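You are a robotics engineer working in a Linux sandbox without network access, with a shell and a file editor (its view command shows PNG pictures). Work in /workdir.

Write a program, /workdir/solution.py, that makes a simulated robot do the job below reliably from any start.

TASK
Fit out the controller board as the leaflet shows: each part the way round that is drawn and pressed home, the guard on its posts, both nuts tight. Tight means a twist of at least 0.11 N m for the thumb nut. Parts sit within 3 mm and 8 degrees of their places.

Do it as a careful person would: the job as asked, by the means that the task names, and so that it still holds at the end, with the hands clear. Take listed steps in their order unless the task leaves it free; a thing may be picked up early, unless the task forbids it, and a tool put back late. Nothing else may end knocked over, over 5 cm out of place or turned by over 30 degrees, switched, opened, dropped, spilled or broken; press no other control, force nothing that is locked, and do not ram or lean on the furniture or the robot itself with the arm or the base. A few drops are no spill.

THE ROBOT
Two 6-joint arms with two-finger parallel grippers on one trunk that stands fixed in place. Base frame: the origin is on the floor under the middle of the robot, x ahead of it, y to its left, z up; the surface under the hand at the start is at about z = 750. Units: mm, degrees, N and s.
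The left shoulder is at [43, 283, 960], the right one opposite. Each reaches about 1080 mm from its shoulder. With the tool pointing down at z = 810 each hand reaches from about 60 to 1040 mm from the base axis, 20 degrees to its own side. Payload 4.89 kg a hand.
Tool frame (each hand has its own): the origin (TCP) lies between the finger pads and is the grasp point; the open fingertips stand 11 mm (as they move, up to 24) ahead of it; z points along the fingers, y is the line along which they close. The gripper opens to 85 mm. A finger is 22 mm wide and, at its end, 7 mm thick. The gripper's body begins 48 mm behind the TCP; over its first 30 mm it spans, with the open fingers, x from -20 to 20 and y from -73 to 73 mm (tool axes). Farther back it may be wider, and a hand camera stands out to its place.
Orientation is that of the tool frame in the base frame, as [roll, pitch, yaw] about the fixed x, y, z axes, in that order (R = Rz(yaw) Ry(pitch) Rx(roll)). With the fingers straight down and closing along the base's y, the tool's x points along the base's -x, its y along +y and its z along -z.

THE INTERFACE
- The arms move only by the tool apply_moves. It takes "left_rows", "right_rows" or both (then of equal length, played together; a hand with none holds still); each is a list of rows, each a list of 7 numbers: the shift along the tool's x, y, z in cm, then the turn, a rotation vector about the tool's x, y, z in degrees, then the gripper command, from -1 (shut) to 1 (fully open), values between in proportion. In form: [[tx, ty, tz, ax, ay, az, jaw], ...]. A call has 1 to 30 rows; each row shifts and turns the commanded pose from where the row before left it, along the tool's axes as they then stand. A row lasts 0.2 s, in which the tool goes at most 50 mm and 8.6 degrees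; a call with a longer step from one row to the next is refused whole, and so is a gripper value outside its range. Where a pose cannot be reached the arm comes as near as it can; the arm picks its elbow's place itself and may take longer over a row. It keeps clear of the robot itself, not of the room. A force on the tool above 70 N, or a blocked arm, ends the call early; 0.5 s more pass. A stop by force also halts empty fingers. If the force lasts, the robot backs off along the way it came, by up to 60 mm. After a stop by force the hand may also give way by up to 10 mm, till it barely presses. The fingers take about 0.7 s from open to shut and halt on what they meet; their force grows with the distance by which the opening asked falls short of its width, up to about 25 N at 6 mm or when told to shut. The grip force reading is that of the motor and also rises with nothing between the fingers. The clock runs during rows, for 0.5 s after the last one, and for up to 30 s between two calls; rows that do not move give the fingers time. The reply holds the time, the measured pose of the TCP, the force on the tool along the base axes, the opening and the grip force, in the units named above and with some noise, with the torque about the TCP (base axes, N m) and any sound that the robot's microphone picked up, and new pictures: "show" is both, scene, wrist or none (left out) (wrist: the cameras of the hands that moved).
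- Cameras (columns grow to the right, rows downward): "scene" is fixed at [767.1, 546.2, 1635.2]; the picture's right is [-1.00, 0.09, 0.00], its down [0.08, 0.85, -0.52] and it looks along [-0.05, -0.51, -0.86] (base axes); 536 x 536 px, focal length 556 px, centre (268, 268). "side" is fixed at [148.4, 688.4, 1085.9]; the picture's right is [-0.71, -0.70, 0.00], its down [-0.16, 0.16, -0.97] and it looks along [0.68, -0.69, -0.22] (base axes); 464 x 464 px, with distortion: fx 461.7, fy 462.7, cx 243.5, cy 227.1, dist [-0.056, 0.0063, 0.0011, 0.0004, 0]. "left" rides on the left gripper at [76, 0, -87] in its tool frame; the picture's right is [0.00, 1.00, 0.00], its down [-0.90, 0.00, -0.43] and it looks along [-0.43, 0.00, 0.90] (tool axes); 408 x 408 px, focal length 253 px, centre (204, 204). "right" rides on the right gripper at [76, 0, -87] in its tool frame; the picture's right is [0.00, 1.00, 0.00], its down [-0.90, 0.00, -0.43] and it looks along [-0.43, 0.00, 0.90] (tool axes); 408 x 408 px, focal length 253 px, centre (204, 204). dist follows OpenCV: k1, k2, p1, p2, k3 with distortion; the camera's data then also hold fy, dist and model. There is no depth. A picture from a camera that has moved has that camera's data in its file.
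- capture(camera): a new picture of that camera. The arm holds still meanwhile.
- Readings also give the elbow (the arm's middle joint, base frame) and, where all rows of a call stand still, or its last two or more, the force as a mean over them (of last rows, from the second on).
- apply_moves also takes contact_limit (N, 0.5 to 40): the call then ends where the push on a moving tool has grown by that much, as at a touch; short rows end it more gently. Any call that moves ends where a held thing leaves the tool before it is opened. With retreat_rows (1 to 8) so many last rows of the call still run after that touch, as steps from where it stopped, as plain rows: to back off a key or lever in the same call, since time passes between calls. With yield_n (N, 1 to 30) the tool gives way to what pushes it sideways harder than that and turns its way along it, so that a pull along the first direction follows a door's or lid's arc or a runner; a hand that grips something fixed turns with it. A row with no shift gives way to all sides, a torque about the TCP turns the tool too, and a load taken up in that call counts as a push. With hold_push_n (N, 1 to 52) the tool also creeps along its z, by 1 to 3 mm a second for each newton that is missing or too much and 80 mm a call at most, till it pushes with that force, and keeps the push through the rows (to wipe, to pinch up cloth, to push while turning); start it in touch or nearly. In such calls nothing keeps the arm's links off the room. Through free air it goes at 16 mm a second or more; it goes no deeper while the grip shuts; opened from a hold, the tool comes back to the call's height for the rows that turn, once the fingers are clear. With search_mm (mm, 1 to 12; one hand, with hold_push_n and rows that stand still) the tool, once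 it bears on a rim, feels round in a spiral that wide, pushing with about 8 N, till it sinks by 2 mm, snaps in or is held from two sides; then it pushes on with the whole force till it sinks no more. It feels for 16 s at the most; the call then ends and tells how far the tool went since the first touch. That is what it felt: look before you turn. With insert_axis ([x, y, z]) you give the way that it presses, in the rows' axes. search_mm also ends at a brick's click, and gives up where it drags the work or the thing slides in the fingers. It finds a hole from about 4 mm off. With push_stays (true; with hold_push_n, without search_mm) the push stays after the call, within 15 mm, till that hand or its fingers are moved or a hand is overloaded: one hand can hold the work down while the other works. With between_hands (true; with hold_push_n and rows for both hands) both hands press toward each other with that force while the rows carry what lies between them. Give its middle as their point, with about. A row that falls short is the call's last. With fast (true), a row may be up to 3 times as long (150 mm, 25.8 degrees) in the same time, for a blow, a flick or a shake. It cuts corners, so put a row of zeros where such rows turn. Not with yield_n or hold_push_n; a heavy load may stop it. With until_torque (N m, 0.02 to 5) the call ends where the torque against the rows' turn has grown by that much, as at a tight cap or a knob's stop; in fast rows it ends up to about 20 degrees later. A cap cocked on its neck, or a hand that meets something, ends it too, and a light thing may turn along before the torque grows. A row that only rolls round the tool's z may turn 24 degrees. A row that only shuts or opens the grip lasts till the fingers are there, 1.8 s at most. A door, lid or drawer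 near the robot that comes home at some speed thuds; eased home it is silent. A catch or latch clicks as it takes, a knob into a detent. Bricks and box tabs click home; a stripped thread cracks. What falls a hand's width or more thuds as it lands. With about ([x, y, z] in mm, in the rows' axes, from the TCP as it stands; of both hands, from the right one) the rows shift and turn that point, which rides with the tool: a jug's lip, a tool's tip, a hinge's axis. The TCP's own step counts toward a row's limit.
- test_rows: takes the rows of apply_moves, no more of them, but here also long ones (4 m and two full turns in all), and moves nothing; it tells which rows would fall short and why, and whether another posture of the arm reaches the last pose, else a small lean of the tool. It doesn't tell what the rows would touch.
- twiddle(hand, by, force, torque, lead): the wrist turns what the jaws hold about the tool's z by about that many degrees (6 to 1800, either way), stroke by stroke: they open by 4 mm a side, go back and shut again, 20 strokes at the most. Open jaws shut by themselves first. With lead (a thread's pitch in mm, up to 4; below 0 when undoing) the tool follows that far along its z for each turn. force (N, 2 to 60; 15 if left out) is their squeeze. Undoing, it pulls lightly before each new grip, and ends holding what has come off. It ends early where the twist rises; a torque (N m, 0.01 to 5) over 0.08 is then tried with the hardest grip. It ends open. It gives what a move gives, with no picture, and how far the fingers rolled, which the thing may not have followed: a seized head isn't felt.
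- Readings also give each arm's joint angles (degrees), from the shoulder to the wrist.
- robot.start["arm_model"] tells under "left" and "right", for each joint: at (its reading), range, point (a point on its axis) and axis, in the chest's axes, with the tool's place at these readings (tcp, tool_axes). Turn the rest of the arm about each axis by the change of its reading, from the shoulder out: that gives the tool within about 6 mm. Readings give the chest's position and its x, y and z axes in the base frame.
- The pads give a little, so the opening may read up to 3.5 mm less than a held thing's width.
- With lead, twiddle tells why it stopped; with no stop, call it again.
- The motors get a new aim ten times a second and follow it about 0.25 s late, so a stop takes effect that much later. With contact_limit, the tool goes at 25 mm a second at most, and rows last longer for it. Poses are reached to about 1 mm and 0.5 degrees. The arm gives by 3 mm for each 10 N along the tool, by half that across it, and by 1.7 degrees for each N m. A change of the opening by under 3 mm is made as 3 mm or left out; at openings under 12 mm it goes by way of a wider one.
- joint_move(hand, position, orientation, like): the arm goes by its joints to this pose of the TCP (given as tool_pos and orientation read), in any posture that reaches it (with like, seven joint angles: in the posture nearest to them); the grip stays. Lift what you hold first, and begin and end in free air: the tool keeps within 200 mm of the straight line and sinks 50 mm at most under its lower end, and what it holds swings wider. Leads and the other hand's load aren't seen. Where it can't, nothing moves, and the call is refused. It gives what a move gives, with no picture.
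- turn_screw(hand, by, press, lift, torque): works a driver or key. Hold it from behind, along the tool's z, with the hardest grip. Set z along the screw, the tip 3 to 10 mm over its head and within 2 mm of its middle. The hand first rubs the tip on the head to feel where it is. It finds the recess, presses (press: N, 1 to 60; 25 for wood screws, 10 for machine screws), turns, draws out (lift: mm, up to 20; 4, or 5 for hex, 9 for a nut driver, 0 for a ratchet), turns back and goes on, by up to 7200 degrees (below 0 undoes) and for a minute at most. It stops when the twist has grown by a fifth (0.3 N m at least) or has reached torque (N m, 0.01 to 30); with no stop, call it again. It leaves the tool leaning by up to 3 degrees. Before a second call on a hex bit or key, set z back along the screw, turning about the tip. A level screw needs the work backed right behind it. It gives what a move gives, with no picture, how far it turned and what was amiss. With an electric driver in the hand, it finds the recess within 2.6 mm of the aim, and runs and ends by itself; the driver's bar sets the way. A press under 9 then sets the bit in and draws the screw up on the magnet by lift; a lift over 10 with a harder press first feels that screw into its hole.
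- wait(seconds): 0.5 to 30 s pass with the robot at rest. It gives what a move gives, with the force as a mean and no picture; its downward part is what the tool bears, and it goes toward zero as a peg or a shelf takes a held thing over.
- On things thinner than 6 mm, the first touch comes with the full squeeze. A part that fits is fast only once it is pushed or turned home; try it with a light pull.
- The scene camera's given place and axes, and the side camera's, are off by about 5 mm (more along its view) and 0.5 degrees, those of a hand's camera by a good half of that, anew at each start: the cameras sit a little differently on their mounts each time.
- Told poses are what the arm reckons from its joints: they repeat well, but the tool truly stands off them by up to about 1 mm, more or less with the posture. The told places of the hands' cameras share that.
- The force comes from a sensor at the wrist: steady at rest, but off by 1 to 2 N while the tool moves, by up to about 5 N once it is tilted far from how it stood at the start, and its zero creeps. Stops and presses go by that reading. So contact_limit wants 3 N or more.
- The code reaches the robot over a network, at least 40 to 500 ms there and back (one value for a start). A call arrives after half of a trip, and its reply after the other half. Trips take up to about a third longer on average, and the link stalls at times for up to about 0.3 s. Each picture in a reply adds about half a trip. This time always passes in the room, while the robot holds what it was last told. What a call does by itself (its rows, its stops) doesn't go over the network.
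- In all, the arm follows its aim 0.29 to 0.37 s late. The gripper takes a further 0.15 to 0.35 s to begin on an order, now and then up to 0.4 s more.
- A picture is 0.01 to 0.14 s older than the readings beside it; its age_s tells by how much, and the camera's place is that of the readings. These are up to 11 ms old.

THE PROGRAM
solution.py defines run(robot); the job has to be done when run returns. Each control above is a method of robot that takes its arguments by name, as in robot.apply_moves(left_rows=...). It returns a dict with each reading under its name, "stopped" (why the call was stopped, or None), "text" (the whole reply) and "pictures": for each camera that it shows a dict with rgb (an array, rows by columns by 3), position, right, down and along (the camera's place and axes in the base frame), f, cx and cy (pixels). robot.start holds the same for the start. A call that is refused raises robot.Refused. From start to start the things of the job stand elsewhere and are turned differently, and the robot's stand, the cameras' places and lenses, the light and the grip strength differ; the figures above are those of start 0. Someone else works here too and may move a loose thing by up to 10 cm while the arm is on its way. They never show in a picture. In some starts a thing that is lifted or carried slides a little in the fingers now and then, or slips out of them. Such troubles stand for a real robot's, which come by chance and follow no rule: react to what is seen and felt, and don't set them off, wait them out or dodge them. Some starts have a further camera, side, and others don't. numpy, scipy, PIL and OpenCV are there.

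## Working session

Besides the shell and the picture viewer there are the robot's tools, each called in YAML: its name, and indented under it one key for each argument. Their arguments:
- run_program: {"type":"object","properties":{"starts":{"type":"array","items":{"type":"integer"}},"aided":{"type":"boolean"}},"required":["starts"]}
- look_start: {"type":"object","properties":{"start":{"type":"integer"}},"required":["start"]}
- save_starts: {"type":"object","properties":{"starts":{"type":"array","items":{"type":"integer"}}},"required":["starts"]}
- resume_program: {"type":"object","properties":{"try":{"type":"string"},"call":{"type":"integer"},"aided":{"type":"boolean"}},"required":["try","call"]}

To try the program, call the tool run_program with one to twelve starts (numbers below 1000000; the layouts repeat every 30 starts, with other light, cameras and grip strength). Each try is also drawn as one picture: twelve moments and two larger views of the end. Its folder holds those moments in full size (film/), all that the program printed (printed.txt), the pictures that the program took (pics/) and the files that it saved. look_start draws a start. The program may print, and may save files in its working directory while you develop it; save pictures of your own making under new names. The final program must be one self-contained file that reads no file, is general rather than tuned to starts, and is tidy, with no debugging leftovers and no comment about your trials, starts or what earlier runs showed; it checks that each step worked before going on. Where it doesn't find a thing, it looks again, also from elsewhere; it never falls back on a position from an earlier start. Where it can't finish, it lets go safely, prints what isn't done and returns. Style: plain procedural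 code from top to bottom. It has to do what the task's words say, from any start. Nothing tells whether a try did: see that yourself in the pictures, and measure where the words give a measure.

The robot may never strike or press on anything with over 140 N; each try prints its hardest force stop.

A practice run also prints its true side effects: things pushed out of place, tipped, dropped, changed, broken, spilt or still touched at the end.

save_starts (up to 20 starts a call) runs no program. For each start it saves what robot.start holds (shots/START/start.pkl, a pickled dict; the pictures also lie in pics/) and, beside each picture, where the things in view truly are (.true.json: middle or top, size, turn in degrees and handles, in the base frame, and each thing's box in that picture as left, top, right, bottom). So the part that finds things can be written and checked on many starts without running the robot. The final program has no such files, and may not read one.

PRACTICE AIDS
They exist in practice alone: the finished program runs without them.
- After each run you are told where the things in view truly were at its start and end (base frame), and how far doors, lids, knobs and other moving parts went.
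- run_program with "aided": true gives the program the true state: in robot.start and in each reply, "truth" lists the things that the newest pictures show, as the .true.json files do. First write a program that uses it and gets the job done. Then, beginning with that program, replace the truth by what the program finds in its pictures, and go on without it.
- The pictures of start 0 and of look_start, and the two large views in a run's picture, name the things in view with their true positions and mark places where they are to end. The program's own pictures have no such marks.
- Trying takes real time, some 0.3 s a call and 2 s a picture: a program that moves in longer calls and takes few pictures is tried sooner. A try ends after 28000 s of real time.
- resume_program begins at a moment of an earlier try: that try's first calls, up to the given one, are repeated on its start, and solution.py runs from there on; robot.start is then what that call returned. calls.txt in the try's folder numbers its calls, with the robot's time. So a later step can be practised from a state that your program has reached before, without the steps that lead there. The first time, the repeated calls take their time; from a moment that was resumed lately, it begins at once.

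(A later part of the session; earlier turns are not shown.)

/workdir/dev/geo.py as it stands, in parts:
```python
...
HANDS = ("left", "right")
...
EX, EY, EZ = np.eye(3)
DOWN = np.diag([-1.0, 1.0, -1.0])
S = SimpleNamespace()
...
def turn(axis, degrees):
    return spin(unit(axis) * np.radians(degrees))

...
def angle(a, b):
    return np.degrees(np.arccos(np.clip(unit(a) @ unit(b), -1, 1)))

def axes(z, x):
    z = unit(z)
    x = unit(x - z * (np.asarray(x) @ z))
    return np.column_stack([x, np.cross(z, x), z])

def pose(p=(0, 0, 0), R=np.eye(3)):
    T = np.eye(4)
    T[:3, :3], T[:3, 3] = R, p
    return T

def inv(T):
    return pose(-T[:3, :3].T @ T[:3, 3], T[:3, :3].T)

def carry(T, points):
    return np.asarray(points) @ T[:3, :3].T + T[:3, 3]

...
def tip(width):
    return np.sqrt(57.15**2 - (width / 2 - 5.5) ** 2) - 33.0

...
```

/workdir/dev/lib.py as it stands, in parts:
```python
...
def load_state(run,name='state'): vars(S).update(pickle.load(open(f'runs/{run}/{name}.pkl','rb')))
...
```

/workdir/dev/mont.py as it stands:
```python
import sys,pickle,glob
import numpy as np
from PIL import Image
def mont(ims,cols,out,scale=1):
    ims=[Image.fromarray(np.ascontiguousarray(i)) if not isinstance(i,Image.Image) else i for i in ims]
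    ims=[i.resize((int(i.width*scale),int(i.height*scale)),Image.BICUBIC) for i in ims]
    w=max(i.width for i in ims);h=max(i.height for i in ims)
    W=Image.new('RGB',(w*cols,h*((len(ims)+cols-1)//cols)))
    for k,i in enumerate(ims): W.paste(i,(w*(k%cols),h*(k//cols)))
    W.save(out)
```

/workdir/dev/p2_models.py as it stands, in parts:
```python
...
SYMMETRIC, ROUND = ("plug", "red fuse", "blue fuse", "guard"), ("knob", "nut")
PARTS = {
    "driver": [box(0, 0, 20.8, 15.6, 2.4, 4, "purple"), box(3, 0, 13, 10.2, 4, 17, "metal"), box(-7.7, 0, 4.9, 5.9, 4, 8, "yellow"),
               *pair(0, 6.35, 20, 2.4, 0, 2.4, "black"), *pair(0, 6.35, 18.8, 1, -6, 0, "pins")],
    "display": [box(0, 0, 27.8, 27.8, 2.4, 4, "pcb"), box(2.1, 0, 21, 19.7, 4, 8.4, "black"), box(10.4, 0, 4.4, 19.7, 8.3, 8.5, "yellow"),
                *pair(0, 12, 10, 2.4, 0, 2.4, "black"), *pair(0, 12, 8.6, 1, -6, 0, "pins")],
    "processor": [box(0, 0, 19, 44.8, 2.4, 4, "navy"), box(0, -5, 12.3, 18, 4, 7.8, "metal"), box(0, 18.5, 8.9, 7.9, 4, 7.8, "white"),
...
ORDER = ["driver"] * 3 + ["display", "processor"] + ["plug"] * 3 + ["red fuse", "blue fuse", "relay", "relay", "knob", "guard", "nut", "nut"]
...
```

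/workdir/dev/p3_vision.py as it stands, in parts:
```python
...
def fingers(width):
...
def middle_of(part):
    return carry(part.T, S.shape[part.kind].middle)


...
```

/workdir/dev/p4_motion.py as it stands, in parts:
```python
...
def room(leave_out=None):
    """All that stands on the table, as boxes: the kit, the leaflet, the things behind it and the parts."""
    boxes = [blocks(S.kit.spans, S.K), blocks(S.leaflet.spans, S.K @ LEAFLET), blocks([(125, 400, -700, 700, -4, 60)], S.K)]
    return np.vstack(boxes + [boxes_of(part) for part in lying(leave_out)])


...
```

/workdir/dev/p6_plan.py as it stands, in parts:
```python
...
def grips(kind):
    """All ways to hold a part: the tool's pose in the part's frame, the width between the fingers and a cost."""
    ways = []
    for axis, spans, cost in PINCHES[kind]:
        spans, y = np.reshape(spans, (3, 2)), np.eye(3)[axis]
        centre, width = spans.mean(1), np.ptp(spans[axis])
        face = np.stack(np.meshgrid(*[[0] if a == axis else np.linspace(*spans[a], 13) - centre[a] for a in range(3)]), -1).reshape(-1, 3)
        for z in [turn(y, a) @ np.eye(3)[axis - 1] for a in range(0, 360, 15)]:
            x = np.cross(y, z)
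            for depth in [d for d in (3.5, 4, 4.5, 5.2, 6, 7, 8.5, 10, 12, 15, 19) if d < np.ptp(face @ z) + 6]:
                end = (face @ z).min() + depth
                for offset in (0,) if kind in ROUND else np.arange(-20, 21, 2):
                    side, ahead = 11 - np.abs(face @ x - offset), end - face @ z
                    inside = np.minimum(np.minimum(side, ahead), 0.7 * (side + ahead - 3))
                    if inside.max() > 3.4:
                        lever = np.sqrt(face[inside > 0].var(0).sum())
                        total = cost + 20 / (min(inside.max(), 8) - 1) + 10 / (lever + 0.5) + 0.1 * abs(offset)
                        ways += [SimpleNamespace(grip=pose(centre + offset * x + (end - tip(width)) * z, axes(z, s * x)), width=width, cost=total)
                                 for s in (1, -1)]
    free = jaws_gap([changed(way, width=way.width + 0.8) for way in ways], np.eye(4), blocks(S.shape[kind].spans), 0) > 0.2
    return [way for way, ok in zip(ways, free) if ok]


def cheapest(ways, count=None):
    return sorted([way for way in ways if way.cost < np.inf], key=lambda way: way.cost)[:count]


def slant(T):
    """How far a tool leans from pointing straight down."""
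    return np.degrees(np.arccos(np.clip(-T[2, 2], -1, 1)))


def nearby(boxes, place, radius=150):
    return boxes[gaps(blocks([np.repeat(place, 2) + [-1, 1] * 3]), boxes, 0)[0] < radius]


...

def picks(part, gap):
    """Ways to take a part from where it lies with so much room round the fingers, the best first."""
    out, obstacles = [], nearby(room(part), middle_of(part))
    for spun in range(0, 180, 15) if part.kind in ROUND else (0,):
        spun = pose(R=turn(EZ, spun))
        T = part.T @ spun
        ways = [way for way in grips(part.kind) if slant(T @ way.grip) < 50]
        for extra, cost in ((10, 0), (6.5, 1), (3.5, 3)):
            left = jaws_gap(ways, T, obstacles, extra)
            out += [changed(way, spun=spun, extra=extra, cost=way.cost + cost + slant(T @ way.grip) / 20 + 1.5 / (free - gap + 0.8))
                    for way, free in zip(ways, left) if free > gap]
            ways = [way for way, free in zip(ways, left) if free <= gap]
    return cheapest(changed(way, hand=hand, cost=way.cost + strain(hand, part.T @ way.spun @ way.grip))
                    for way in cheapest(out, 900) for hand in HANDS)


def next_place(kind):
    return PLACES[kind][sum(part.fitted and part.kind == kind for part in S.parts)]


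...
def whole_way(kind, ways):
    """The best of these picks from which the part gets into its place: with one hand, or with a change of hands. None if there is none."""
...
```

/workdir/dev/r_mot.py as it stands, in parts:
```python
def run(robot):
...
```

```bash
            move(hand, jaw=opening(hand) + 8)
            slide(hand, backed(tool(hand), 35))
            return
    raise Setback(f"there is no room to lay the {part.kind} down")


def bring(hand):
    """Gets the held part into its place, by way of the other hand if this one's grip does not do for that."""
    part, sure = S.held[hand], False
    for _ in range(5):
        ways = [way for way in seats(part.kind, [present_grip(hand)], 2) if way.hand == hand]
        if not ways:
            hand_over(hand)
            hand, sure = OTHER[hand], False
        elif seat(hand, ways[0].local, sure):
            return
        else:
            examine(hand)
            sure = True
    raise Setback(f"the {part.kind} does not go in")


def recover(choice):
    """After a setback: lays down what is still held and gets both hands clear."""
    for hand in sorted(HANDS, key=lambda hand: S.held[hand] is not None):
        part = S.held[hand]
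        if part and opening(hand) < 1.5:
            forget(part)
            S.held[hand] = None
        if clearance(hand, [tool(hand)], around(hand)) < 3:
            slide(hand, shifted(tool(hand), 30 * EZ) if S.held[hand] else backed(tool(hand), 35), 5)
        q = joints(hand, tool(hand))
        if q is not None and abs(q[5]) > 160:
            slide(hand, tool(hand) @ pose(R=turn(EZ, 24 * SIDE[hand] * np.sign(q[5]))))
        if S.held[hand]:
            put_down(hand, choice)
        rest(hand)


def fit_next(kind):
    """Fits one part of this kind, trying anew after setbacks."""
    searches = 0
    for attempt in range(9):
        try:
            recover(attempt) if attempt else None
            loose = [part for part in S.parts if part.kind == kind and not part.fitted]
            if not loose:
                if searches == 3:
                    break
                searches += 1
                survey(searches > 1)
                loose = [part for part in S.parts if part.kind == kind and not part.fitted]
                if not loose:
                    raise Setback(f"no {kind} is to be seen")
            part = min(loose, key=lambda part: (part.tries, -part.score))
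            part.tries += 1
            inspect(part)
            ways = picks(part, 0.7)
            way = whole_way(kind, ways)
            if way is None and part.tries > 1 or way is None and len(loose) == 1:
                ways = ways or picks(part, -0.3)
                if not ways:
                    raise Setback(f"there is no room for the fingers at the {kind}")
                note("STAGING", kind)
                pick(part, ways[0])
                raise Setback(f"the {kind} has to be laid down elsewhere")
            if way is None:
                raise Setback(f"the {kind} lies awkwardly")
            note("plan", kind, way.hand, way.width, way.extra, way.grip[:3, 2], carry(way.grip, 24 * EZ), round(way.cost, 1))
            pick(part, way)
            bring(way.hand)
            return True
        except (Setback, S.robot.Refused) as trouble:
            note("SETBACK", kind, trouble)
    return False
E
cat >> dev/p2_models.py <<'E'
CROWN = {"driver": (3, 0, 17), "display": (0, 0, 8.4), "processor": (0, 0, 7.8), "plug": (0, 0, 16), "red fuse": (0, 0, 12.1),
         "blue fuse": (0, 0, 12.1), "relay": (0, -5, 24.6), "knob": (0, 0, 15.5)}
E
sed -i 's/"knob": 11, "guard": 12, "nut": 8}/"knob": 10, "guard": 12, "nut": 8.7}/' dev/p2_models.py
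cat > dev/pl.py <<'E'
exec(open('dev/lib.py').read())
S.held=dict.fromkeys(HANDS)
for run in sys.argv[1:]:
    run=run.replace('runs/','');load_state(run);print(run,S.K[:2,3].round());out=[]
    for kind in ORDER:
        t0=time.time();best=None
        C=[p for p in S.parts if p.kind==kind and not p.fitted]
        if not C: continue
        for p in C:
            if 'fuse' in kind and abs(angle(p.T[:3,2],EZ)-90)<12: p.T=levelled(kind,p.T)
            low=(carry(p.T,S.shape[kind].hull)[:,2]).min()-S.K[2,3]
            if 'fuse' in kind and abs(low)<1.5: p.T=shifted(p.T,-low*EZ)
            ways=picks(p,.7);w=whole_way(kind,ways)
            c=w.cost if w else 100 if ways else 200
            if best is None or c<best[0]: best=(c,p,w,ways)
            if w: break
        c,p,w,ways=best
        if w: out.append('%s %s%s %.0f'%(kind[:4],w.hand[0],'' if [x for x in seats(kind,[w],2) if x.hand==w.hand] else '>',c))
        else: out.append('%s NO(picks %s/%s seats %s tilt %.0f at %s)'%(kind[:4],''.join(sorted({w.hand[0] for w in ways})),len(picks(p,-.3)),''.join(sorted({w.hand[0] for w in seats(kind,grips(kind))})),angle(p.T[:3,2],EZ),carry(inv(S.K),middle_of(p)).round()))
        p.T=S.K@pose(next_place(kind));p.fitted=True
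    print('   ','; '.join(out),round(time.time()-t0,1),flush=True)
E
export OMP_NUM_THREADS=1; time (python dev/pl.py runs/008_start{0,1,4,6} > /tmp/d1.txt 2>&1 &  python dev/pl.py runs/008_start{7,10,22,26} > /tmp/d2.txt 2>&1; wait); cat /tmp/d1.txt /tmp/d2.txt | cut -c1-700
```

```text
008_start0 [820. 100.]
    driv l> 11; driv l> 8; driv r> 6; disp l 22; proc l 19; plug l> 14; plug l> 16; plug l> 10; red  NO(picks /14 seats lr tilt 90 at [  66. -225.    3.]); blue r> 14; rela r> 8; rela r> 13; knob r 11; guar r 14; nut l 13; nut l 13 0.7
008_start1 [820.  50.]
    driv l> 7; driv l> 7; driv l> 6; disp l 13; proc l 19; plug l> 11; plug l> 11; plug l> 18; red  r> 13; blue NO(picks r/94 seats lr tilt 90 at [ -61. -316.    3.]); rela r> 7; rela r> 7; knob r 12; guar r 13; nut l 12; nut l 12 0.7
008_start4 [820.  -1.]
    driv l> 8; driv l> 7; driv r> 8; disp l 22; proc l 21; plug l> 9; plug l> 8; plug l> 10; red  NO(picks r/118 seats lr tilt 90 at [ -39. -317.    3.]); blue l> 12; rela r> 7; rela l> 8; knob r 13; guar r 9; nut l 14; nut r 13 0.5
008_start6 [721. 151.]
    driv l> 6; driv l> 15; driv NO(picks l/110 seats lr tilt 100 at [ 87. 197.   6.]); disp l 16; proc l 24; plug l> 9; plug r> 8; plug NO(picks /6 seats lr tilt 100 at [ 88. 288.   4.]); red  l> 13; blue r> 14; rela l> 17; rela r> 8; knob r 11; guar l 10; nut l 13; nut l 13 0.5
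008_start7 [870. -50.]
    driv l> 7; driv l 14; driv NO(picks l/8 seats lr tilt 103 at [ 89. 321.   6.]); disp l 22; proc l 24; plug l> 16; plug l> 8; plug l> 20; red  NO(picks /6 seats lr tilt 90 at [  10. -181.    3.]); blue NO(picks r/40 seats lr tilt 90 at [ -42. -162.    3.]); rela l> 7; rela r> 8; knob r 11; guar r 10; nut l 13; nut r 15 0.5
008_start10 [820. -50.]
    driv l> 9; driv r> 10; driv l> 8; disp l 14; proc NO(picks lr/1047 seats lr tilt 180 at [-156.  197.    2.]); plug l> 10; plug l 14; plug l> 8; red  r> 13; blue l> 13; rela r> 6; rela r> 10; knob r 11; guar r 9; nut l 13; nut NO(picks /0 seats r tilt 129 at [ 117. -345.    6.]) 0.9
008_start22 [770. 150.]
    driv l> 12; driv l> 7; driv l> 8; disp NO(picks l/217 seats lr tilt 31 at [ 59. 303.   9.]); proc NO(picks l/884 seats lr tilt 180 at [-41. 359.   4.]); plug l> 9; plug l> 10; plug l 28; red  r> 13; blue r> 13; rela r> 7; rela l> 6; knob r 12; guar l 10; nut l 12; nut l 15 0.5
008_start26 [870.  50.]
    driv l> 16; driv l> 7; driv r> 8; disp l 20; proc l 20; plug l> 8; plug l> 14; plug r> 11; red  r> 13; blue NO(picks /68 seats lr tilt 90 at [-109. -230.    1.]); rela l> 7; rela r> 11; knob r 13; guar r 18; nut l 14; nut l 15 0.7
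real	3m13.662s
user	6m15.424s
sys	0m1.396s
```

```bash
cd /workdir; python - <<'E'
p='dev/p6_plan.py'; s=open(p).read()
s=s.replace('''def cheapest(''','''def pinches(part):
    """Ways to pinch a part from above at any angle. It may turn as the fingers shut, so they serve only to move it."""
    shape, ways = S.shape[part.kind], []
    for R in [turn(EZ, yaw) @ turn(EY, lean) @ DOWN for yaw in range(0, 360, 10) for lean in (0, 20, -20, 35, -35)]:
        x, y, z = ((carry(part.T, np.vstack([shape.points, shape.hull])) - middle_of(part)) @ R).T
        for end in z.min() + np.array([4, 4.6, 6, 8, 11]):
            for offset in (0, 5, -5, 9, -9):
                inside = np.minimum(11 - np.abs(x - offset), end - z)
                met = inside > -0.5
                sides = [met & (s * y > (s * y[met]).max(initial=0) - 0.8) & (inside > 2.4) for s in (1, -1)]
                if sides[0].any() and sides[1].any():
                    width, spots = np.ptp(y[met]), [x[side] for side in sides]
                    skew = np.abs(spots[0][:, None] - spots[1]).min() / width
                    if skew < 0.6:
                        G = pose(middle_of(part) + R @ [offset, y[met].min() + width / 2, end - tip(width)], R)
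                        hold = min(inside[side].max() for side in sides)
                        ways.append(SimpleNamespace(grip=inv(part.T) @ G, width=np.ceil(width), rough=True,
                                                    cost=6 + 10 * skew + 20 / min(hold, 8) + abs(offset) / 4))
    return ways


def cheapest(''')
s=s.replace("axes(z, s * x)), width=width, cost=total)","axes(z, s * x)), width=width, rough=False, cost=total)")
s=s.replace('''def picks(part, gap):
    """Ways to take a part from where it lies with so much room round the fingers, the best first."""
    out, obstacles = [], nearby(room(part), middle_of(part))
''','''def picks(part, grips, gap, obstacles):
    """Those of the grips with which a hand can take a part from where it lies, with so much room round the fingers. The best first."""
    out, obstacles = [], nearby(obstacles, middle_of(part))
''').replace("ways = [way for way in grips(part.kind) if slant(T @ way.grip) < 50]","ways = [way for way in grips if slant(T @ way.grip) < 50]")
s=s.replace('''def next_place(''','''def any_pick(part, obstacles):
    """The best way to take a part only to lay it down elsewhere. None if the fingers have no room."""
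    ways = grips(part.kind) + (pinches(part) if part.kind not in ROUND + ("guard",) else [])
    for gap in (0.6, -0.2):
        for way in picks(part, ways, gap, obstacles):
            return way
    return None


def next_place(''')
open(p,'w').write(s)
p='dev/pl.py'; s=open(p).read()
s=s.replace("ways=picks(p,.7)","ways=picks(p,grips(kind),.7,room(p))").replace("len(picks(p,-.3))","(lambda w:w and (w.hand[0],w.rough,round(float(w.cost)),float(w.extra)))(any_pick(p,room(p)))")
s=s.replace("for kind in ORDER:","for kind in (ORDER if len(sys.argv)<7 else ORDER):")
open(p,'w').write(s)
E
cat > /tmp/a.py <<'E'
exec(open('dev/lib.py').read())
import cProfile,pstats
S.held=dict.fromkeys(HANDS)
load_state('008_start7')
def f():
    for k in PARTS: t=time.time();print(k,len(grips(k)),round(time.time()-t,1),end='; ')
    for p in S.parts:
        t=time.time();ways=picks(p,grips(p.kind),.7,room(p));t1=time.time();w=whole_way(p.kind,ways);t2=time.time()
        a=any_pick(p,room(p)) if w is None else None
        print(p.kind,len(ways),round(t1-t,1),round(t2-t1,1),round(time.time()-t2,1),a and (a.hand,a.rough,a.cost,a.extra))
cProfile.run('f()','/tmp/prof');pstats.Stats('/tmp/prof').sort_stats('cumtime').print_stats(22)
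E
OMP_NUM_THREADS=1 python /tmp/a.py | cut -c1-170
```

```text
driver 20510 4.3; display 11426 2.4; processor 10178 2.2; plug 18742 3.0; red fuse 16698 2.5; blue fuse 16698 2.3; relay 19844 3.0; knob 1010 0.2; nut 912 0.2; guard 4430
knob 703 0.7 0.7 0.0 None
processor 142 0.9 0.5 0.0 None
plug 80 0.9 1.6 0.0 None
blue fuse 0 0.7 2.0 1.1 ('right', True, np.float64(15.301860181572737), 10)
driver 1024 1.0 3.4 0.0 None
red fuse 0 0.7 2.0 2.1 None
plug 893 0.9 3.1 0.0 None
nut 128 0.6 0.1 0.0 None
plug 38 1.2 1.7 0.0 None
nut 663 0.6 0.1 0.0 None
driver 2 1.0 1.3 1.1 ('left', True, np.float64(13.303237680081796), 10)
relay 1510 1.1 2.6 0.0 None
driver 997 1.3 1.1 0.0 None
display 115 1.0 0.7 0.0 None
relay 875 1.0 1.2 0.0 None
Fri Dec 25 08:35:27 2026    /tmp/prof

         37425817 function calls in 62.357 seconds

   Ordered by: cumulative time
   List reduced from 185 to 22 due to restriction <22>

   ncalls  tottime  percall  cumtime  percall filename:lineno(function)
        1    0.000    0.000   62.357   62.357 {built-in method builtins.exec}
        1    0.000    0.000   62.357   62.357 <string>:1(<module>)
        1    0.020    0.020   62.357   62.357 /tmp/a.py:5(f)
     9915    0.347    0.000   27.204    0.003 dev/p6_plan.py:9(jaws_gap)
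     2162    0.107    0.000   26.334    0.012 dev/p6_plan.py:1(least_gap)
     4811   10.454    0.002   25.134    0.005 dev/geo.py:109(gaps)
       16    0.034    0.002   23.209    1.451 dev/p6_plan.py:168(whole_way)
       10    3.244    0.324   20.907    2.091 dev/p6_plan.py:22(grips)
       20    0.565    0.028   17.725    0.886 dev/p6_plan.py:88(picks)
       16    0.421    0.026   15.361    0.960 dev/p6_plan.py:117(seats)
   542560   12.450    0.000   12.450    0.000 {method 'reduce' of 'numpy.ufunc' objects}
   141195    0.810    0.000   10.715    0.000 dev/geo.py:30(axes)
    60508    0.185    0.000   10.342    0.000 dev/p6_plan.py:80(strain)
   126175    3.828    0.000    9.627    0.000 dev/geo.py:49(joints)
        9    0.555    0.062    7.793    0.866 dev/p6_plan.py:154(takeover)
   242722    0.136    0.000    7.301    0.000 {method 'max' of 'numpy.ndarray' objects}
    93459    0.185    0.000    6.990    0.000 dev/geo.py:77(reachable)
   602045    1.528    0.000    4.329    0.000 dev/p6_plan.py:71(slant)
```

```bash
cd /workdir/dev; ls -la; wc -l geo.py swatch.py p*.py hooks.py; cat build.sh; cat geo.py; cat p2_models.py
```

```text
total 4872
drwxr-xr-x 2 agent agent    4096 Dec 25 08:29 .
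drwxr-xr-x 7 agent agent    4096 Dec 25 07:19 ..
-rw-r--r-- 1 agent agent    1422 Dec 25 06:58 avg.py
-rw-r--r-- 1 agent agent    1734 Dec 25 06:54 ba.py
-rw-r--r-- 1 agent agent    3496 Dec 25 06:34 base.py
-rw-r--r-- 1 agent agent     994 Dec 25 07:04 boot.py
-rw-r--r-- 1 agent agent     165 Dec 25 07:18 build.sh
-rw-r--r-- 1 agent agent     802 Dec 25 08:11 bv.py
-rw-r--r-- 1 agent agent     734 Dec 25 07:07 cal.py
-rw-r--r-- 1 agent agent     942 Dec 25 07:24 cmp.py
-rw-r--r-- 1 agent agent    1975 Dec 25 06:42 collect.py
-rw-r--r-- 1 agent agent    1382 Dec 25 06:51 crops.py
-rw-r--r-- 1 agent agent     558 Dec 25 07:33 det.py
-rw-r--r-- 1 agent agent    2950 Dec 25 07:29 em.py
-rw-r--r-- 1 agent agent    3195 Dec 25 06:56 fitkit.py
-rw-r--r-- 1 agent agent    2307 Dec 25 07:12 fitparts.py
-rw-r--r-- 1 agent agent     839 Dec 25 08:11 fv.py
-rw-r--r-- 1 agent agent    5803 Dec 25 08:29 geo.py
-rw-r--r-- 1 agent agent    1479 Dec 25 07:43 hooks.py
-rw-r--r-- 1 agent agent    1431 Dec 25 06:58 kit0.py
-rw-r--r-- 1 agent agent    1012 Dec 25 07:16 km.py
-rw-r--r-- 1 agent agent    1358 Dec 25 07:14 learn.py
-rw-r--r-- 1 agent agent    1440 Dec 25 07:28 learn2.py
-rw-r--r-- 1 agent agent    1648 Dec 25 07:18 lib.py
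-rw-r--r-- 1 agent agent     492 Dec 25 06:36 mont.py
-rw-r--r-- 1 agent agent    9754 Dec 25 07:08 mounts007.pkl
-rw-r--r-- 1 agent agent    9754 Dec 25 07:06 mounts007_old.pkl
-rw-r--r-- 1 agent agent    1457 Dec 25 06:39 ortho.py
-rw-r--r-- 1 agent agent    6049 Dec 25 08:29 p2_models.py
-rw-r--r-- 1 agent agent   26674 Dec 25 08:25 p3_vision.py
-rw-r--r-- 1 agent agent    7006 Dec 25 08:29 p4_motion.py
-rw-r--r-- 1 agent agent    6692 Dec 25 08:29 p5_find.py
-rw-r--r-- 1 agent agent   10847 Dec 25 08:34 p6_plan.py
-rw-r--r-- 1 agent agent   15401 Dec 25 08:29 p7_job.py
-rw-r--r-- 1 agent agent 3195806 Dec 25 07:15 pix.pkl
-rw-r--r-- 1 agent agent 1502125 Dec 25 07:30 pix2.pkl
-rw-r--r-- 1 agent agent    1417 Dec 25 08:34 pl.py
-rw-r--r-- 1 agent agent   18345 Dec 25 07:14 poses007.pkl
-rw-r--r-- 1 agent agent    1626 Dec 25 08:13 r_mot.py
-rw-r--r-- 1 agent agent     751 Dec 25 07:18 r_survey.py
-rw-r--r-- 1 agent agent    1043 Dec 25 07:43 r_test.py
-rw-r--r-- 1 agent agent     738 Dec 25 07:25 sv.py
-rw-r--r-- 1 agent agent    2563 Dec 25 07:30 swatch.py
-rw-r--r-- 1 agent agent    2563 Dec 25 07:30 swatch_new.py
-rw-r--r-- 1 agent agent     440 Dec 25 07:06 t1.py
-rw-r--r-- 1 agent agent     892 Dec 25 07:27 t2.py
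-rw-r--r-- 1 agent agent    9364 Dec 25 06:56 vis0.py
  140 geo.py
   22 swatch.py
   68 p2_models.py
  502 p3_vision.py
  167 p4_motion.py
  129 p5_find.py
  187 p6_plan.py
  322 p7_job.py
   21 pl.py
   26 hooks.py
 1584 total
cd /workdir/dev; for f in geo swatch p2_models p3_vision p4_motion p5_find p6_plan p7_job "$@"; do [ -f $f.py ] && { cat $f.py; echo; echo; }; done > ../solution.py
import functools, time, pickle
from types import SimpleNamespace
import cv2
import numpy as np
from scipy.spatial.transform import Rotation

HANDS = ("left", "right")
SIDE = {"left": 1, "right": -1}
OTHER = {"left": "right", "right": "left"}
EX, EY, EZ = np.eye(3)
DOWN = np.diag([-1.0, 1.0, -1.0])
S = SimpleNamespace()

def unit(v):
    v = np.asarray(v, float)
    return v / np.linalg.norm(v)

def spin(vector):
    return cv2.Rodrigues(np.asarray(vector, float))[0]

def turn(axis, degrees):
    return spin(unit(axis) * np.radians(degrees))

def rotvec(R):
    return Rotation.from_matrix(R).as_rotvec()

def angle(a, b):
    return np.degrees(np.arccos(np.clip(unit(a) @ unit(b), -1, 1)))

def axes(z, x):
    z = unit(z)
    x = unit(x - z * (np.asarray(x) @ z))
    return np.column_stack([x, np.cross(z, x), z])

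def pose(p=(0, 0, 0), R=np.eye(3)):
    T = np.eye(4)
    T[:3, :3], T[:3, 3] = R, p
    return T

def inv(T):
    return pose(-T[:3, :3].T @ T[:3, 3], T[:3, :3].T)

def carry(T, points):
    return np.asarray(points) @ T[:3, :3].T + T[:3, 3]

def shifted(T, d):
    return pose(T[:3, 3] + d, T[:3, :3])

def joints(hand, T):
    mirror = np.array([1.0, SIDE[hand], 1.0])
    z, x = T[:3, 2] * mirror, T[:3, 0] * mirror
    wrist = T[:3, 3] * mirror - 242 * z - (60, 420, 960)
    radius = np.hypot(wrist[0], wrist[1])
    if radius < 250:
        return None
    yaw = np.arctan2(wrist[1], wrist[0]) + np.arcsin(134 / radius)
    out = np.array([np.cos(yaw), np.sin(yaw), 0])
    across = np.array([-out[1], out[0], 0])
    link = np.array([-z[2] * across[1], z[2] * across[0], z[0] * across[1] - z[1] * across[0]])
    sine = np.linalg.norm(link)
    if sine < 1e-3:
        return None
    link /= sine
    fore = wrist - 100 * link
    u, v = fore @ out, fore[2]
    bend = (u * u + v * v - 425**2 - 392**2) / (2 * 425 * 392)
    if abs(bend) >= 1 or v < -90:
        return None
    elbow = np.arccos(bend)
    shoulder = np.arctan2(u, v) - np.arctan2(392 * np.sin(elbow), 425 + 392 * bend)
    pitch = (np.degrees(shoulder + elbow - np.arctan2(-link[2], link @ out)) + 76) % 360 - 76
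    roll = np.arctan2(np.cross(link, x) @ z, -link @ x)
    q = np.degrees([-yaw, shoulder, elbow, 0, np.arctan2(sine, -z @ across), roll])
    q[3] = pitch
    return q

def reachable(hand, T, elbow=14, roll=169):
    q = joints(hand, T)
    return q is not None and q[2] > elbow and q[1] < 105 and -55 < q[3] < 255 and 18 < q[4] < 162 and abs(q[5]) < roll

def tip(width):
    return np.sqrt(57.15**2 - (width / 2 - 5.5) ** 2) - 33.0

def blocks(spans, T=np.eye(4)):
    """Boxes given as (x0, x1, y0, y1, z0, z1) in the frame T, as rows of middle, half size and axes."""
    s = np.array(spans, float).reshape(-1, 3, 2)
    return np.hstack([carry(T, s.mean(2)), np.abs(s[:, :, 1] - s[:, :, 0]) / 2, np.tile(T[:3, :3].ravel(), (len(s), 1))])

def spread(boxes, poses):
    """The boxes, given in a frame, at each of these poses of the frame: poses x boxes x 15."""
    R, p = poses[:, None, :3, :3], poses[:, None, :3, 3]
    middles = (R @ boxes[:, :3, None])[..., 0] + p
    turns = (R @ boxes[:, 6:].reshape(-1, 3, 3)).reshape(len(poses), -1, 9)
    return np.concatenate([middles, np.broadcast_to(boxes[:, 3:6], middles.shape), turns], 2)


def hand_spans(width, narrow=None):
    t, w = tip(width), width / 2
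    n = w if narrow is None else narrow / 2
    lead = max(t, tip(2 * n))
    spans = []
    for s in (1, -1):
        spans += [(-11, 11, s * n, s * (w + 7), t - 37, lead), (-8, 8, s * (n + 6), s * (w + 13), t - 42, lead - 6),
                  (-19, 19, s * n, s * (w + 32), t - 58, lead - 37)]
    reach = min(w + 55, 76)
    return spans + [(-20, 20, -reach, reach, -100, max(t - 58, -48)), (-42, 42, -44, 44, -290, -100),
                    (38, 100, -24, 24, -128, -83), (-59, -35, -24, 24, -123, -83)]

def gaps(A, B, far=25.0):
    """Lower bounds of the distances between all boxes of A and all of B (below 0: they overlap)."""
    d = B[None, :, :3] - A[:, None, :3]
    RA, RB = A[:, 6:].reshape(-1, 3, 3), B[:, 6:].reshape(-1, 3, 3)
    ea, eb = np.einsum("nij,nj->ni", np.abs(RA), A[:, 3:6]), np.einsum("nij,nj->ni", np.abs(RB), B[:, 3:6])
    out = (np.abs(d) - ea[:, None] - eb[None]).max(2)
    i, j = np.nonzero(out < far)
    if len(i):
        a, b = RA[i].transpose(0, 2, 1), RB[j].transpose(0, 2, 1)
        mixed = np.cross(a[:, :, None], b[:, None]).reshape(-1, 9, 3)
        size = np.linalg.norm(mixed, axis=2, keepdims=True)
        tests = np.concatenate([a, b, np.where(size > 1e-3, mixed / np.maximum(size, 1e-3), a[:, :1])], 1)
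        reach = (np.abs(tests @ RA[i]) * A[i, None, 3:6]).sum(2) + (np.abs(tests @ RB[j]) * B[j, None, 3:6]).sum(2)
        out[i, j] = np.maximum(out[i, j], (np.abs(tests @ d[i, j][:, :, None])[:, :, 0] - reach).max(1))
    return out

def line(hand, A, B, step=45.0, swing=8.0):
    """Poses from A (left out) to B: straight, with the wrist rolling the way that its range allows."""
    qa, qb = joints(hand, A), joints(hand, B)
    tilt = angle(A[:3, 2], B[:3, 2])
    pivot = np.cross(A[:3, 2], B[:3, 2])
    pivot = unit(pivot) if tilt > 1e-3 else EZ
    twist = np.degrees(rotvec((turn(pivot, tilt) @ A[:3, :3]).T @ B[:3, :3])[2])
    if qa is not None and qb is not None:
        wanted = -SIDE[hand] * (qb[5] - qa[5])
        twist += 360 * round((wanted - twist) / 360)
    count = max(1, int(np.ceil(max(np.linalg.norm(B[:3, 3] - A[:3, 3]) / step, np.hypot(tilt, twist) / swing))))
    return [pose(A[:3, 3] + (B[:3, 3] - A[:3, 3]) * f, turn(pivot, tilt * f) @ A[:3, :3] @ turn(EZ, twist * f))
            for f in np.arange(1, count + 1) / count]

def read_pose(reply, hand):
    return pose(reply[hand + "_tool_pos"], Rotation.from_euler("xyz", reply[hand + "_orientation"], degrees=True).as_matrix())
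def box(x, y, dx, dy, z0, z1, *kind):
    return (x - dx / 2, x + dx / 2, y - dy / 2, y + dy / 2, z0, z1, *kind)


def pair(x, y, *rest):
    return [box(x, y, *rest), box(-x, -y, *rest)]


MAT_HEIGHT, SEAT, SHOULDER = 754, 21.6, 43.8
AREA = (-190, 125, -390, 410)
SYMMETRIC, ROUND = ("plug", "red fuse", "blue fuse", "guard"), ("knob", "nut")
PARTS = {
    "driver": [box(0, 0, 20.8, 15.6, 2.4, 4, "purple"), box(3, 0, 13, 10.2, 4, 17, "metal"), box(-7.7, 0, 4.9, 5.9, 4, 8, "yellow"),
               *pair(0, 6.35, 20, 2.4, 0, 2.4, "black"), *pair(0, 6.35, 18.8, 1, -6, 0, "pins")],
    "display": [box(0, 0, 27.8, 27.8, 2.4, 4, "pcb"), box(2.1, 0, 21, 19.7, 4, 8.4, "black"), box(10.4, 0, 4.4, 19.7, 8.3, 8.5, "yellow"),
                *pair(0, 12, 10, 2.4, 0, 2.4, "black"), *pair(0, 12, 8.6, 1, -6, 0, "pins")],
    "processor": [box(0, 0, 19, 44.8, 2.4, 4, "navy"), box(0, -5, 12.3, 18, 4, 7.8, "metal"), box(0, 18.5, 8.9, 7.9, 4, 7.8, "white"),
                  *pair(7.6, 0, 2.4, 37.8, 0, 2.4, "black"), *pair(7.6, 0, 1, 36.6, -6, 0, "pins")],
    "plug": [box(0, 0, 11.8, 19.6, 0, 15.7, "plug"), *pair(0, 5, 5.8, 3.6, -7, 0, "plug"), *pair(0, 5, 5.6, 5.6, 15.7, 16.1, "metal", "round")],
    "red fuse": [box(0, 0, 18.8, 5.3, 0, 12.1, "red"), *pair(4.7, 0, 5.3, 0.7, -6.8, 0, "metal")],
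    "blue fuse": [box(0, 0, 18.8, 5.3, 0, 12.1, "blue"), *pair(4.7, 0, 5.3, 0.7, -6.8, 0, "metal")],
    "relay": [box(0, 0, 15.2, 22.4, 0, 24.6, "black"), box(0, 7.8, 10, 6, 24.6, 26.9, "orange"), box(0, 6, 6.2, 0.9, -8, 0, "metal"),
              box(0, -6, 4.6, 0.9, -8, 0, "metal")],
    "knob": [box(0, 0, 19.4, 19.4, 0.5, 15.5, "orange", "round"), box(0, 0, 6, 6, 0.3, 1, "bore", "round")],
    "nut": [box(0, 0, 19, 19, 3.3, 11.8, "brass", "round"), box(0, 0, 10, 10, 0, 3.3, "brass", "round"), box(0, 0, 5.5, 5.5, 11, 12, "bore", "round")],
    "guard": [box(0, 0, 30, 166, 0, 4, "white"), *pair(0, 72, 5.7, 5.7, 3, 4.05, "other", "round"), box(0, 0, 12, 15, 3, 4.05, "other"),
              *pair(0, 40, 12, 15, 3, 4.05, "other")],
}
# Which of its directions can point up when a part rests on a flat surface.
UPS = dict.fromkeys(PARTS, [EZ, -EZ, EX, -EX, EY, -EY])
UPS.update(driver=[EZ, -EZ, (-1, 0, 0.1), (1, 0, -0.58), (0, 1, -0.23), (0, -1, -0.23)], knob=[EZ, -EZ], nut=[EZ, -EZ], guard=[EZ],
           display=[EZ, -EZ, (0.65, 0, 1), (-0.65, 0, 1), (0, 1, 0.25), (0, -1, 0.25)])
SOCKETS = {"driver": [(6, 68), (6, 28), (6, -12)], "display": [(-40, 12)], "processor": [(-40, 72)], "plug": [(50, 68), (50, 28), (50, -12)],
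           "red fuse": [(-40, -28)], "blue fuse": [(-40, -55)], "relay": [(46, -86), (5, -86)]}
SOCKET_SIZE = {"driver": (25.2, 19.8), "display": (16.1, 30.7), "processor": (22.1, 43.2), "plug": (14.4, 22.4), "red fuse": (22.1, 9.3),
               "blue fuse": (22.1, 9.3), "relay": (17.3, 25.1)}
HOLDERS = [(44, 285, 18, 26), (44, 230, 18, 26), (44, 175, 18, 26), (-16, 285, 29, 23.7), (-16, 230, 23.7, 29), (-16, 175, 29, 23.7),
           (-78, 270, 20, 34.5), (-78, 190, 47, 26), (42, -175, 21, 29), (-18, -175, 29, 21), (-80, -175, 26, 13), (-80, -230, 26, 13)]
POSTS = [(6, 100), (6, -44)]
BOARD = [box(0, 0, 146, 236, 0, 5.2, "metal"), box(0, 0, 130, 220, 11, 12.6, "pcb"), box(-40, -92, 13, 13, 12.6, 21, "metal"),
         box(-40, -92, 6, 6, 21, 32, "metal", "round"),
         *[box(x, y, *SOCKET_SIZE[kind], 12.6, SEAT, "plug" if kind == "plug" else "black") for kind in SOCKETS for x, y in SOCKETS[kind]],
         *[box(x, y, 9, 9, 12.6, SHOULDER, "post", "round") for x, y in POSTS], *[box(x, y, 5, 5, SHOULDER, 55, "metal", "round") for x, y in POSTS]]
BENCH = [box(132, 100, 600, 1400, -30, -4, "table"), box(-368, 100, 400, 1400, -30, -4, "pad"), box(-20, 0, 200, 646, -4, 0, "mat"), *[box(*h, 0, 10.7, "black") for h in HOLDERS],
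         box(40, -275, 5, 60, 0, 12, "wood"), box(-50, -275, 5, 60, 0, 12, "wood"), *pair(76, 0, 3.3, 143, 0, 8, "wood"), *pair(0, 121.3, 89, 3.3, 0, 8, "wood")]
USUAL_EVIDENCE = {"driver": 700, "display": 1100, "processor": 900, "plug": 1100, "red fuse": 700, "blue fuse": 600, "relay": 1400, "knob": 800,
                  "nut": 700, "guard": 10000}
LEAFLET = pose([85, 0, 0], turn(EY, 19))
ORDER = ["driver"] * 3 + ["display", "processor"] + ["plug"] * 3 + ["red fuse", "blue fuse", "relay", "relay", "knob", "guard", "nut", "nut"]
# Where the fingers may pinch a part: the axis along which they close, the block between them, a cost.
PINCHES = {
    "driver": [(1, box(3, 0, 13, 10.2, 4, 17), 0), (0, box(3, 0, 13, 10.2, 8, 17), 2), (0, box(0, 0, 20.8, 15.6, 0, 4), 0),
               (1, box(0, 0, 20.8, 15.6, 0, 4), 0), (2, box(3, 0, 13, 10.2, -6, 17), 4)],
    "display": [(1, box(0, 0, 27.8, 27.8, 1, 4), 0), (0, box(0, 0, 27.8, 27.8, 1, 4), 1), (1, box(2.1, 0, 21, 19.7, 4, 8.4), 1)],
    "processor": [(0, box(0, 0, 19, 44.8, 1, 4), 0), (1, box(0, 0, 19, 44.8, 2, 4), 2), (0, box(0, -5, 12.3, 18, 4, 7.8), 2)],
    "plug": [(axis, box(0, 0, 12, 20, 0, 15.7), 0) for axis in (0, 1)] + [(2, box(0, 0, 6, 14, -7, 16), 4)],
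    "red fuse": [(axis, box(0, 0, 19, 5.5, 0, 12.1), 0) for axis in (0, 1)] + [(2, box(0, 0, 15, 4, -7, 12.1), 4)],
    "relay": [(axis, box(0, 0, 15.5, 22.6, 0, 24.6), 0) for axis in (0, 1)] + [(2, box(0, 0, 7, 13, -8, 27), 4)],
    "knob": [(1, box(0, 0, 4, 19.6, 0.5, 15.5), 0), (2, box(0, 0, 14, 14, 0, 16), 4)],
    "nut": [(1, box(0, 0, 4, 19.4, 3.3, 11.8), 0), (2, box(0, 0, 8, 8, 0, 12), 4)],
    "guard": [(0, box(0, 0, 30, 30, 0, 4), 0)],
}
PINCHES["blue fuse"] = PINCHES["red fuse"]
PLACES = {kind: [(x, y, SEAT) for x, y in SOCKETS[kind]] for kind in SOCKETS}
PLACES.update(knob=[(-40, -92, 22)], guard=[(6, 28, SHOULDER)], nut=[(x, y, SHOULDER + 4) for x, y in POSTS])
LEAD = {"driver": 6, "display": 6, "processor": 6, "plug": 7, "red fuse": 7, "blue fuse": 7, "relay": 8, "knob": 10, "guard": 12, "nut": 8.7}
CROWN = {"driver": (3, 0, 17), "display": (0, 0, 8.4), "processor": (0, 0, 7.8), "plug": (0, 0, 16), "red fuse": (0, 0, 12.1),
         "blue fuse": (0, 0, 12.1), "relay": (0, -5, 24.6), "knob": (0, 0, 15.5)}
```

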